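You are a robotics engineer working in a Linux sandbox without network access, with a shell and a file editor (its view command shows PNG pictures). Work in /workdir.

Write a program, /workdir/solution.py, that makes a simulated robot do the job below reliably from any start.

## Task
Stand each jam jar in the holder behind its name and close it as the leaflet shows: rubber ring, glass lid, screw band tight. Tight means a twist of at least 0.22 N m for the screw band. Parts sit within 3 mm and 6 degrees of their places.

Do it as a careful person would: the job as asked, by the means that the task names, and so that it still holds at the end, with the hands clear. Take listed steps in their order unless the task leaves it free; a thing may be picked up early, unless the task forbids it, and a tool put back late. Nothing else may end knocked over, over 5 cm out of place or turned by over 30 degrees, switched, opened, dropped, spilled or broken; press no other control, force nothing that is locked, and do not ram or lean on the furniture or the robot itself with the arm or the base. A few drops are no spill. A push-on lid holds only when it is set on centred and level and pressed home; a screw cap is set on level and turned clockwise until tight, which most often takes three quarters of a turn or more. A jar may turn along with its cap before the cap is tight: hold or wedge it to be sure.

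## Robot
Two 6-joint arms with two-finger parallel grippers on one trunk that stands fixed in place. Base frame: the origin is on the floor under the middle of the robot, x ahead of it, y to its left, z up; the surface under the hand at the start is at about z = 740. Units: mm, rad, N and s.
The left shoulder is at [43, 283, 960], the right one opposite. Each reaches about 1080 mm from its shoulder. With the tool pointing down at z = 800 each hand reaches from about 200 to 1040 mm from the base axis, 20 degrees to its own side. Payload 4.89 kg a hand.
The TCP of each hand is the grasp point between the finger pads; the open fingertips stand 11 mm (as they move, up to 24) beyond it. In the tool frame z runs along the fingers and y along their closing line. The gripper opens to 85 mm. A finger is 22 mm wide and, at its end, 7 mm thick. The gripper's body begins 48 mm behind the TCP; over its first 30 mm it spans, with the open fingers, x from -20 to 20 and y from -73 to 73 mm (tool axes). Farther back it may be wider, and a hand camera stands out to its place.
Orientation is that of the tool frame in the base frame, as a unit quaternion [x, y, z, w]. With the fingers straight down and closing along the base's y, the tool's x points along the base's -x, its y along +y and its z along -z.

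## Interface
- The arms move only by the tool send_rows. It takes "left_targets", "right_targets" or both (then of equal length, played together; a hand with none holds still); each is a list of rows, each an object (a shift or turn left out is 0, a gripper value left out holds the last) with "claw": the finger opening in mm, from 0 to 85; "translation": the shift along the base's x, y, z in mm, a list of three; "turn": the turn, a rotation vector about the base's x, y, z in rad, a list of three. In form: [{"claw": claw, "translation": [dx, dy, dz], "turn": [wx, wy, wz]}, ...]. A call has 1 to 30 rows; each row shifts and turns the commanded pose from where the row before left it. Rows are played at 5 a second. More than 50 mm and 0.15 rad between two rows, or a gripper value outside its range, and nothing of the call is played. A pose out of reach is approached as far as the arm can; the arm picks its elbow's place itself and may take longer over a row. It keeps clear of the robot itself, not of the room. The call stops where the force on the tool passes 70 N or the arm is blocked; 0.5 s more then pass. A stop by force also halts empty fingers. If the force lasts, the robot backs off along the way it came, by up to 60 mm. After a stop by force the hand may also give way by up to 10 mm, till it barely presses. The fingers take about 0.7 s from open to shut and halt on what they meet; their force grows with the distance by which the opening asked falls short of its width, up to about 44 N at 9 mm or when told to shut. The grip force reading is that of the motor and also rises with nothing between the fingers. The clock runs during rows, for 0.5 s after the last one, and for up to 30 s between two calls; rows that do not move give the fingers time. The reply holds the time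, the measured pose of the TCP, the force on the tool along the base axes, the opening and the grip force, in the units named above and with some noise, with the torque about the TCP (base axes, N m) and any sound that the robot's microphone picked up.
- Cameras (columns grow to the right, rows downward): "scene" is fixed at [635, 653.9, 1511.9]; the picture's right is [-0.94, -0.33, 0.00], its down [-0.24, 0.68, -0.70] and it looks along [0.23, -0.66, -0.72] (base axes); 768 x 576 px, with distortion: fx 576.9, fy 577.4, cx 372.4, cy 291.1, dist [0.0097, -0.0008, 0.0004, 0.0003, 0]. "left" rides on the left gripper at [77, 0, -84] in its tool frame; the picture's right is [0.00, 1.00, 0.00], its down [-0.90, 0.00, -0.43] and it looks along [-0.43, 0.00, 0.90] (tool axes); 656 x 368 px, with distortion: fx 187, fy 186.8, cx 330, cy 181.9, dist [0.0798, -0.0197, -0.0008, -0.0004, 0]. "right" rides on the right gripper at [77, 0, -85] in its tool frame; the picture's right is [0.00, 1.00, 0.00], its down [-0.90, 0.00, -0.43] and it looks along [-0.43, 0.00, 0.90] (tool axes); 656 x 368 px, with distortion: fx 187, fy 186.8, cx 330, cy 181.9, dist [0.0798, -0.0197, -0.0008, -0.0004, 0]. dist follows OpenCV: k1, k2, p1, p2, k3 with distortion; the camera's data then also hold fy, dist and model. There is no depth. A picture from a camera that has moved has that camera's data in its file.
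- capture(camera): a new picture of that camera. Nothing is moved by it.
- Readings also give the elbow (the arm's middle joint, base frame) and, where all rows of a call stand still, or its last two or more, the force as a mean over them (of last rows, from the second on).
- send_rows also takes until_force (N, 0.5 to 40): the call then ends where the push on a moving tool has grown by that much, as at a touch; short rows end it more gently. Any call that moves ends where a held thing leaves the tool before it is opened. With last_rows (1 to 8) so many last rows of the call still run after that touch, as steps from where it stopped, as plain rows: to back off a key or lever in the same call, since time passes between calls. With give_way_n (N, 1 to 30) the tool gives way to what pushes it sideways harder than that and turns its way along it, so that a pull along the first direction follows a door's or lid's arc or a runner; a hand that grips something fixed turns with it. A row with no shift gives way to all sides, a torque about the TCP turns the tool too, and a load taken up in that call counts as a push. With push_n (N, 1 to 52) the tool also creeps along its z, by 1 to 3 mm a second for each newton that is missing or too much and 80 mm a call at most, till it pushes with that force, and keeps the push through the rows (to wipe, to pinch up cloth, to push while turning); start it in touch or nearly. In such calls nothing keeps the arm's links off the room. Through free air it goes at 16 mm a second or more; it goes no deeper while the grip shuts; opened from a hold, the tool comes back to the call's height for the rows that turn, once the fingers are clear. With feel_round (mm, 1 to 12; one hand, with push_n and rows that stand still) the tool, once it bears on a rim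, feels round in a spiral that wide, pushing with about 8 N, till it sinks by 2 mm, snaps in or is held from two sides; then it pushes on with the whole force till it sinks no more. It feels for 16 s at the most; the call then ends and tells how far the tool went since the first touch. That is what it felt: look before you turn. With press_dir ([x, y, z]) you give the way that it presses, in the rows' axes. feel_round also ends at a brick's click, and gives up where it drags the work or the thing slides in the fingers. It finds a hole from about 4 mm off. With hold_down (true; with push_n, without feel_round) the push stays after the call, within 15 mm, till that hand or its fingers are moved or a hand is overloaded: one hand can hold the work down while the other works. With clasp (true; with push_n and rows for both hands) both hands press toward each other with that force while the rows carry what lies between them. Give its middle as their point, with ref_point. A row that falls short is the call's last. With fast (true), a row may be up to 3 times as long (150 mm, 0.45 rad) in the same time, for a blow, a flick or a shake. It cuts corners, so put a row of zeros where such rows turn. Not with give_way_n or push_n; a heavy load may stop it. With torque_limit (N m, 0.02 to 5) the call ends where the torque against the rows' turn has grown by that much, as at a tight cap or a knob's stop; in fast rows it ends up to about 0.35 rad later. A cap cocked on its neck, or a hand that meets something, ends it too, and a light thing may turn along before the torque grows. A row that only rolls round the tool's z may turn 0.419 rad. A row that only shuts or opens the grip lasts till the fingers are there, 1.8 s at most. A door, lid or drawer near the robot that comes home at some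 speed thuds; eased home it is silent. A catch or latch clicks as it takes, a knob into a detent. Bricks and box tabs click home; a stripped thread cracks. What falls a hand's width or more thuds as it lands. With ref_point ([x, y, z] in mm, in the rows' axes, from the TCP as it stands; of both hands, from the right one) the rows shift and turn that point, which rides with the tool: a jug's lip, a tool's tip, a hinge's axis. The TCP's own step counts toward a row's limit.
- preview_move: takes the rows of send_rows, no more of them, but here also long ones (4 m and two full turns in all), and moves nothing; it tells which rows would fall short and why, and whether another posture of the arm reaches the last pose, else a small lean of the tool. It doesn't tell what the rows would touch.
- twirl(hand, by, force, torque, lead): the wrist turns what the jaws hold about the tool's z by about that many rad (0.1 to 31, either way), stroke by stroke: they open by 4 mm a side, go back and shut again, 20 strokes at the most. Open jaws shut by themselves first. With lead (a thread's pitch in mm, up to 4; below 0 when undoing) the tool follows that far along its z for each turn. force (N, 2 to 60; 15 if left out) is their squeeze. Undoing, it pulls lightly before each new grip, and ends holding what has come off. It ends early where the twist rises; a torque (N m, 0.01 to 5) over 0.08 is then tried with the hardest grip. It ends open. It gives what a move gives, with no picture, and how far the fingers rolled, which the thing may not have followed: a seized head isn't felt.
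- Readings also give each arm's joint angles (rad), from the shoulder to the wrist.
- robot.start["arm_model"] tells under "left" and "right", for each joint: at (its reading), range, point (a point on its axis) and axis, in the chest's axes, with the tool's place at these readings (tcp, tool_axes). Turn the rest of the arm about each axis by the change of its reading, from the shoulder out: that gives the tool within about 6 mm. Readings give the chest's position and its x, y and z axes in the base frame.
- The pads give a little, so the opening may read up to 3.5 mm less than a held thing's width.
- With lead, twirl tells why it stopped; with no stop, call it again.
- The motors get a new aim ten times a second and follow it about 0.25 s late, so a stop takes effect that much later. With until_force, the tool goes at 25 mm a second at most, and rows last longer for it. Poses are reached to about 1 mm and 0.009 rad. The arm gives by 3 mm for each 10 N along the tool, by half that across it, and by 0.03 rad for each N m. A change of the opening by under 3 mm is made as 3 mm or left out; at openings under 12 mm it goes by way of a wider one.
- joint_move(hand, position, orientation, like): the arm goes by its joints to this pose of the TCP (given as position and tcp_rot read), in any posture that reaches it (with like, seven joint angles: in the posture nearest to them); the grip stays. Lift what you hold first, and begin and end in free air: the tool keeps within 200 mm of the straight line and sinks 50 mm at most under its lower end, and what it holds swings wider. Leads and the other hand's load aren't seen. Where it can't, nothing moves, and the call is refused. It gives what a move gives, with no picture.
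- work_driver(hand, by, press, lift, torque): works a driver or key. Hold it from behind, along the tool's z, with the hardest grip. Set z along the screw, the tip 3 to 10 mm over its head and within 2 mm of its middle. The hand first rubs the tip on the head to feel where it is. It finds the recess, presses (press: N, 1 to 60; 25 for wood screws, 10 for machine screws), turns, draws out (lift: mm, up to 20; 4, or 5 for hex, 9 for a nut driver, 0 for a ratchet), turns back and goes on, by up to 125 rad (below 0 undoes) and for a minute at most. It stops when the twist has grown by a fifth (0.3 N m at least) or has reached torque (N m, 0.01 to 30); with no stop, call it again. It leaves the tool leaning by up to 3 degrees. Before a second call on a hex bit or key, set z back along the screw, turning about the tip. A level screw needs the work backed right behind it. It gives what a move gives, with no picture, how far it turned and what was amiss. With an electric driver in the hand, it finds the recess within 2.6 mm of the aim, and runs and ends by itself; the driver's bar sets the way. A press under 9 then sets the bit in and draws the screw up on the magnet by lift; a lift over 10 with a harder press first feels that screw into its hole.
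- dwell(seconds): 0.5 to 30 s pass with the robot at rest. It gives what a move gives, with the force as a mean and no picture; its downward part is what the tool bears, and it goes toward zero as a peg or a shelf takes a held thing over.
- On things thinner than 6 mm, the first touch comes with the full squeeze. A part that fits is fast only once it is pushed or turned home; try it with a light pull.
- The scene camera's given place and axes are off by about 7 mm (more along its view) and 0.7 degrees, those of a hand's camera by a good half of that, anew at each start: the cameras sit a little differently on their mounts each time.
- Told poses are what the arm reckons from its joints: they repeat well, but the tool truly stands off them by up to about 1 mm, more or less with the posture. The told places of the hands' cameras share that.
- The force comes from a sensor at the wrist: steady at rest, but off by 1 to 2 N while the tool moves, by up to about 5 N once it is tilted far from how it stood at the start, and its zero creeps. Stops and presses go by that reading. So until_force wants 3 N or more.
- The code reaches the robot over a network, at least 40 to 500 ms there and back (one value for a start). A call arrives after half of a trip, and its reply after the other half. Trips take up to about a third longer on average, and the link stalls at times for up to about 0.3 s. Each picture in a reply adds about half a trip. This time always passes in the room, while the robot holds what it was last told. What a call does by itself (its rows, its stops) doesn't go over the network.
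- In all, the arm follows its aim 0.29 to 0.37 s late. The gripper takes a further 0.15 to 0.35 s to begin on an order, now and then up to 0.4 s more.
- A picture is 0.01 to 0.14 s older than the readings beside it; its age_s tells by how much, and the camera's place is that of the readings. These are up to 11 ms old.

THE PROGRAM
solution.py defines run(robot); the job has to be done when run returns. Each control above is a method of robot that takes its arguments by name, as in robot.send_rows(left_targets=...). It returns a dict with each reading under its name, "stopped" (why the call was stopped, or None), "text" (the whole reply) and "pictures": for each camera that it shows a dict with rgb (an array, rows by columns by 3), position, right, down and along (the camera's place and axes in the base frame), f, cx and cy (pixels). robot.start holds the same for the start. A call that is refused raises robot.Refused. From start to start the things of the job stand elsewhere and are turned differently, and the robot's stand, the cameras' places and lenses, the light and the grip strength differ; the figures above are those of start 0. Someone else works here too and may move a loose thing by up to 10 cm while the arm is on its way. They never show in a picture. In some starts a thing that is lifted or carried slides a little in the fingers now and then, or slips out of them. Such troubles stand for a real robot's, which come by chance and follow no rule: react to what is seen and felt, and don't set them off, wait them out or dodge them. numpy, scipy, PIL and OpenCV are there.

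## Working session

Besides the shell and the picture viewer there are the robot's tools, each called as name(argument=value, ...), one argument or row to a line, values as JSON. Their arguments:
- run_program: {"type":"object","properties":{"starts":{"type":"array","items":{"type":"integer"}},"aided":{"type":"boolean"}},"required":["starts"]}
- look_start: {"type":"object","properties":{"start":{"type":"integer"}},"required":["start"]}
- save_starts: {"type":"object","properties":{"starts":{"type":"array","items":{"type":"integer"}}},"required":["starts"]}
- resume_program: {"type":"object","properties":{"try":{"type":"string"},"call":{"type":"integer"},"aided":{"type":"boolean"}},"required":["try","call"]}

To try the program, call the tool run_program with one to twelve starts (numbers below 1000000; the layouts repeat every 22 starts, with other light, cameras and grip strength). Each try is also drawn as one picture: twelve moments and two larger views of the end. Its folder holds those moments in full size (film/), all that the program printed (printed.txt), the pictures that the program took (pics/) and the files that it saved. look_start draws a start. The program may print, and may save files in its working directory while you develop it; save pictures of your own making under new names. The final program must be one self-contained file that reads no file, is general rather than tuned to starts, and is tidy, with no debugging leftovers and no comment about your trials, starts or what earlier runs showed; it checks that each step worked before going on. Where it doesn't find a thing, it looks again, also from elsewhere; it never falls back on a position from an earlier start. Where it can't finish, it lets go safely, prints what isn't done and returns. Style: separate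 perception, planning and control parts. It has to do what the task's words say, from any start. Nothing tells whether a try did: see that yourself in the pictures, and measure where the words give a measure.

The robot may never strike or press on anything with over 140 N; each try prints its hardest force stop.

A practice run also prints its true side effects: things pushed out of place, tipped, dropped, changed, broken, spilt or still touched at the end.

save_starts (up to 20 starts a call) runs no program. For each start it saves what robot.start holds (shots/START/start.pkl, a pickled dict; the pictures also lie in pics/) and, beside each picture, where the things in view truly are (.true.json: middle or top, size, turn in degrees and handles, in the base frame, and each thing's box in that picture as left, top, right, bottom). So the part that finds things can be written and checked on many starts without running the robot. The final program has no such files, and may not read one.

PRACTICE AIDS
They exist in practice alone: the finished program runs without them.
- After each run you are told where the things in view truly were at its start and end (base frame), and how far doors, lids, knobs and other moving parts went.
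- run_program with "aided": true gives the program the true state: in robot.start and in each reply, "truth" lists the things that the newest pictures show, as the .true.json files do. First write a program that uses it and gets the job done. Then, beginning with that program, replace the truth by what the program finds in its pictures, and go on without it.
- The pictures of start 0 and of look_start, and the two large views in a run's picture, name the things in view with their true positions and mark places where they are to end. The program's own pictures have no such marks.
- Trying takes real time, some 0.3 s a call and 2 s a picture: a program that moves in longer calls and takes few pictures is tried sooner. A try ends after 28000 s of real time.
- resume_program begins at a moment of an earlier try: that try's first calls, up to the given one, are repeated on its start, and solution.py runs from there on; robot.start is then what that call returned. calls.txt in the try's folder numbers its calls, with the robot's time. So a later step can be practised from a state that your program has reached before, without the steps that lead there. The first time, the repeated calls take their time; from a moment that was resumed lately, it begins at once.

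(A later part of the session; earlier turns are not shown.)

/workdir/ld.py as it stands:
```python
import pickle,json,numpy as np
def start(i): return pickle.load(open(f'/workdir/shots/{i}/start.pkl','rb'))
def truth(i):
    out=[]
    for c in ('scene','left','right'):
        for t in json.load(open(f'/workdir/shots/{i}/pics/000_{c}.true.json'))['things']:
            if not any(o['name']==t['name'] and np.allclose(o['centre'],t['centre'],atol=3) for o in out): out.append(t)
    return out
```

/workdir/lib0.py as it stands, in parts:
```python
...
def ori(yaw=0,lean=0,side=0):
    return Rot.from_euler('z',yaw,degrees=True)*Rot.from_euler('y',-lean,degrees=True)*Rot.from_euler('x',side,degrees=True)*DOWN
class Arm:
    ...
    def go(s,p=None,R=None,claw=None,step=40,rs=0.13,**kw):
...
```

View /workdir/v/a.png

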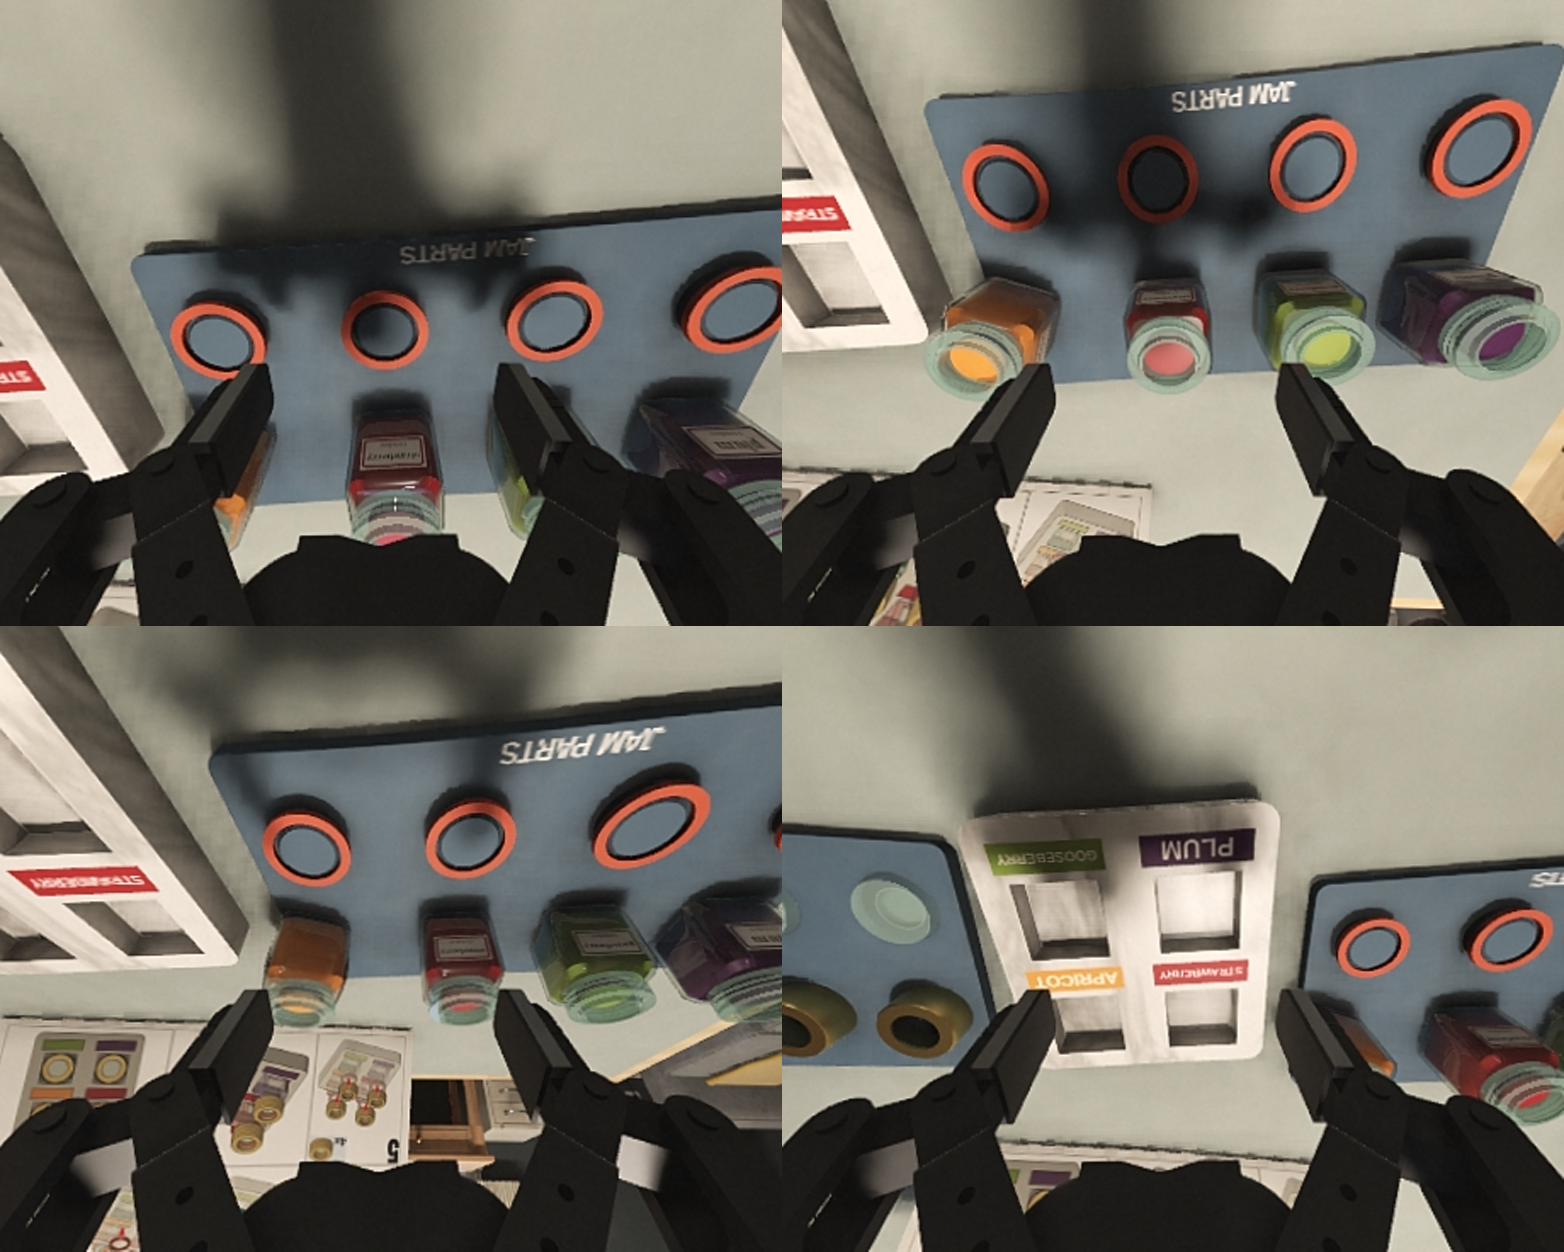

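```bash
cd /workdir; python3 -c "
import pickle,cv2,numpy as np
def g(n,b,s):
    r=pickle.load(open(f'runs/004_start0/{n}.pkl','rb')); print(n,list(r.keys()),[t['centre'] for t in r['truth'] if 'holder' in t['name']], [t['name'] for t in r['truth']][-3:])
    return cv2.resize(r['pictures']['left']['rgb'][b[1]:b[1]+s,b[0]:b[0]+s][::-1,::-1],(450,450),interpolation=cv2.INTER_CUBIC)
cv2.imwrite('v/c.png',np.vstack([np.hstack([g('a1',(255,130),150),g('a2',(255,115),150),g('a3',(255,85),150)]),np.hstack([g('a4',(185,60),210),g('a5',(160,40),250),g('a6',(190,0),210)])])[...,::-1])
"
cat lib0.py > solution.py; cat >> solution.py <<'E'
def run(robot):
    L=Arm(robot,'left');R=Arm(robot,'right')
    H=lambda:print('   ',[(t['centre'],t['yaw'],t['tilt']) for t in L.last['truth'] if 'holder' in t['name']], [l for l in L.last['text'].split('\n') if not l.startswith(('left','right','chest','t:'))])
    L.go([750,0,860],ori(0,0),claw=0)
    L.go([765,-8,780],ori(4,0))
    for k in range(10):
        L.go(L.p+[5,0,0],None,until_force=25,step=3);H()
    L.go([750,-8,780],ori(4,0));H()
    L.go([700,300,950],ori(0,0))
E
```

```text
a1 ['stopped', 'text', 'taken', 'truth', 'pictures'] [[877.0, -1.0, 755.0]] ['screw band', 'screw band', 'screw band']
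a2 ['stopped', 'text', 'taken', 'truth', 'pictures'] [[877.0, -1.0, 755.0]] ['screw band', 'screw band', 'screw band']
a3 ['stopped', 'text', 'taken', 'truth', 'pictures'] [[877.0, -1.0, 755.0]] ['screw band', 'screw band', 'screw band']
a4 ['stopped', 'text', 'taken', 'truth', 'pictures'] [[877.0, -1.0, 755.0]] ['screw band', 'screw band', 'screw band']
a5 ['stopped', 'text', 'taken', 'truth', 'pictures'] [[877.0, -1.0, 755.0]] ['screw band', 'screw band', 'screw band']
a6 ['stopped', 'text', 'taken', 'truth', 'pictures'] [[877.0, -1.0, 755.0]] ['screw band', 'screw band', 'screw band']
```

View /workdir/v/c.png

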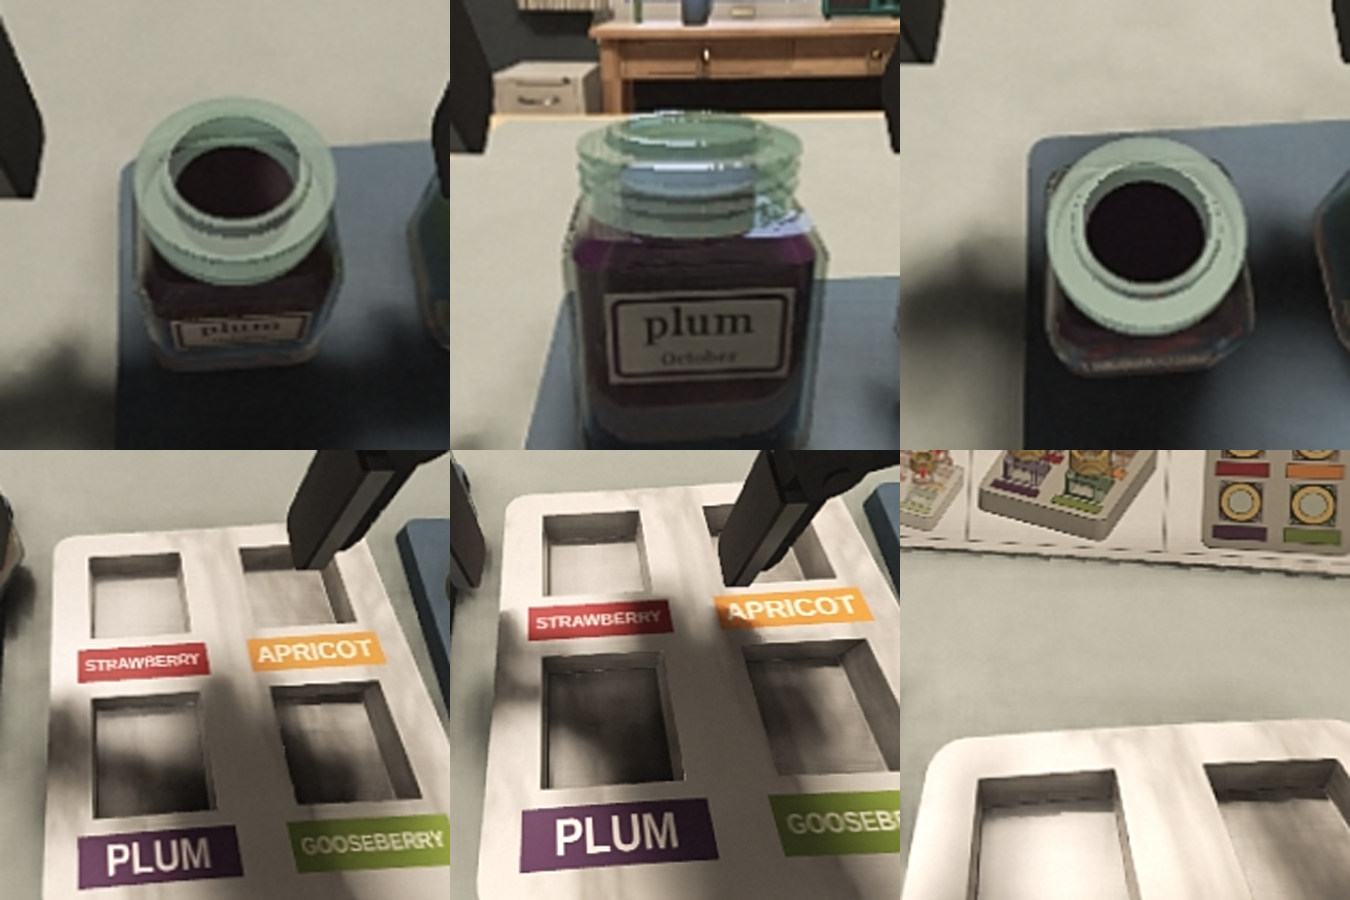

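run_program(
  starts=[0],
  aided=true,
)

```text
start 0: the program ran to its end; ended at 23 s after 14 calls; force stops 0; side effects: none; picture: runs/005_start0/film.png
truly, at the start (base frame, mm): marble jar holder middle [877.0, -1.0, 755.0], turned -86.0 degrees; strawberry jam jar middle [947.0, 236.0, 783.0], turned -86.0 degrees; apricot jam jar middle [950.0, 137.0, 783.0], turned -19.0 degrees; plum jam jar middle [936.0, 396.0, 783.0], turned -86.0 degrees; gooseberry jam jar middle [942.0, 316.0, 783.0], turned -86.0 degrees; rubber ring middle [854.0, 390.0, 762.0], turned -86.0 degrees; rubber ring middle [860.0, 310.0, 762.0], turned -86.0 degrees; rubber ring middle [866.0, 231.0, 762.0], turned -86.0 degrees; rubber ring middle [871.0, 151.0, 762.0], turned -86.0 degrees; glass lid middle [849.0, -148.0, 753.0], turned -93.0 degrees; glass lid middle [845.0, -228.0, 753.0], turned -93.0 degrees; glass lid middle [841.0, -308.0, 753.0], turned -93.0 degrees; glass lid middle [838.0, -388.0, 753.0], turned -93.0 degrees; screw band middle [930.0, -152.0, 762.0], turned 177.0 degrees; screw band middle [927.0, -232.0, 762.0], turned 177.0 degrees; screw band middle [923.0, -312.0, 762.0], turned 177.0 degrees
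truly, at the end (base frame, mm): marble jar holder middle [912.0, 0.0, 755.0], turned -86.0 degrees; strawberry jam jar middle [947.0, 236.0, 783.0], turned -86.0 degrees; apricot jam jar middle [950.0, 137.0, 783.0], turned -19.0 degrees; plum jam jar middle [936.0, 396.0, 783.0], turned -86.0 degrees; gooseberry jam jar middle [942.0, 316.0, 783.0], turned -86.0 degrees; rubber ring middle [854.0, 390.0, 762.0], turned -86.0 degrees; rubber ring middle [860.0, 310.0, 762.0], turned -86.0 degrees; rubber ring middle [866.0, 231.0, 762.0], turned -86.0 degrees; rubber ring middle [871.0, 151.0, 762.0], turned -86.0 degrees; glass lid middle [849.0, -148.0, 753.0], turned -93.0 degrees; glass lid middle [845.0, -228.0, 753.0], turned -93.0 degrees; glass lid middle [841.0, -308.0, 753.0], turned -93.0 degrees; glass lid middle [838.0, -388.0, 753.0], turned -93.0 degrees; screw band middle [930.0, -152.0, 762.0], turned 177.0 degrees; screw band middle [927.0, -232.0, 762.0], turned 177.0 degrees; screw band middle [923.0, -312.0, 762.0], turned 177.0 degrees
left go [750.   0. 860.] -> [748.5   0.  858.9] err deg 0.26 F [0.4, 0.5, -0.2] M [-0.07, 0.07, 0.02] w 0.0 34.0 t 2.9 None
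left go [765.  -8. 780.] -> [766.1  -7.9 781.1] err deg 0.38 F [0.2, 0.3, 0.3] M [-0.05, 0.04, 0.01] w 0.0 33.8 t 4.5 None
left go [771.1  -7.9 781.1] -> [771.2  -8.3 780.9] err deg 0.16 F [-0.7, -0.1, 0.1] M [0.0, -0.08, 0.01] w 0.0 34.1 t 5.9 None
    [([877.0, -1.0, 755.0], -86.0, 0)] []
left go [776.2  -8.3 780.9] -> [775.8  -7.7 780.6] err deg 0.00 F [-0.5, -0.4, -0.6] M [0.05, -0.06, 0.0] w 0.0 34.4 t 7.3 None
    [([877.0, -1.0, 755.0], -86.0, 0)] []
left go [780.8  -7.7 780.6] -> [776.5  -8.2 781.2] err deg 0.47 F [-13.0, 1.3, 2.6] M [0.04, 0.12, 0.02] w 0.0 34.0 t 8.8 None
    [([877.0, -1.0, 755.0], -86.0, 0)] []
left go [781.5  -8.2 781.2] -> [781.2  -9.  781. ] err deg 0.11 F [-15.7, 0.6, 2.5] M [0.02, 0.08, 0.03] w 0.0 33.9 t 10.2 None
    [([881.0, -1.0, 755.0], -86.0, 0)] []
left go [786.2  -9.  781. ] -> [786.4  -9.1 781.2] err deg 0.11 F [-14.1, -0.2, 2.3] M [0.06, 0.03, 0.02] w 0.0 33.8 t 11.6 None
    [([887.0, -1.0, 755.0], -86.0, 0)] []
left go [791.4  -9.1 781.2] -> [791.7  -8.9 780.3] err deg 0.11 F [-13.7, -0.8, 2.7] M [0.03, 0.11, 0.01] w 0.0 34.1 t 13.0 None
    [([892.0, -1.0, 755.0], -86.0, 0)] []
left go [796.7  -8.9 780.3] -> [796.5  -8.8 780.4] err deg 0.00 F [-14.6, -1.0, 2.9] M [0.04, 0.01, 0.01] w 0.0 33.8 t 14.4 None
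    [([897.0, 0.0, 755.0], -86.0, 0)] []
left go [801.5  -8.8 780.4] -> [801.   -9.2 780.6] err deg 0.00 F [-15.6, 0.5, 2.4] M [-0.01, 0.08, 0.02] w 0.0 34.3 t 15.8 None
    [([901.0, 0.0, 755.0], -86.0, 0)] []
left go [806.   -9.2 780.6] -> [806.3  -8.7 780.1] err deg 0.00 F [-14.2, -0.8, 2.6] M [0.09, -0.15, 0.04] w 0.0 33.7 t 17.2 None
    [([907.0, 0.0, 755.0], -86.0, 0)] []
left go [811.3  -8.7 780.1] -> [812.   -9.3 780.6] err deg 0.11 F [-13.4, -0.3, 1.3] M [-0.02, -0.02, 0.02] w 0.0 34.1 t 18.6 None
    [([912.0, 0.0, 755.0], -86.0, 0)] []
left go [750.  -8. 780.] -> [753.6  -6.7 780. ] err deg 0.47 F [0.2, -0.5, -0.2] M [0.1, 0.05, 0.01] w 0.0 34.4 t 20.0 None
    [([912.0, 0.0, 755.0], -86.0, 0)] []
left go [700. 300. 950.] -> [699.8 300.3 950.3] err deg 0.20 F [0.2, -0.4, -0.5] M [0.07, 0.03, 0.01] w 0.0 33.4 t 23.0 None
```

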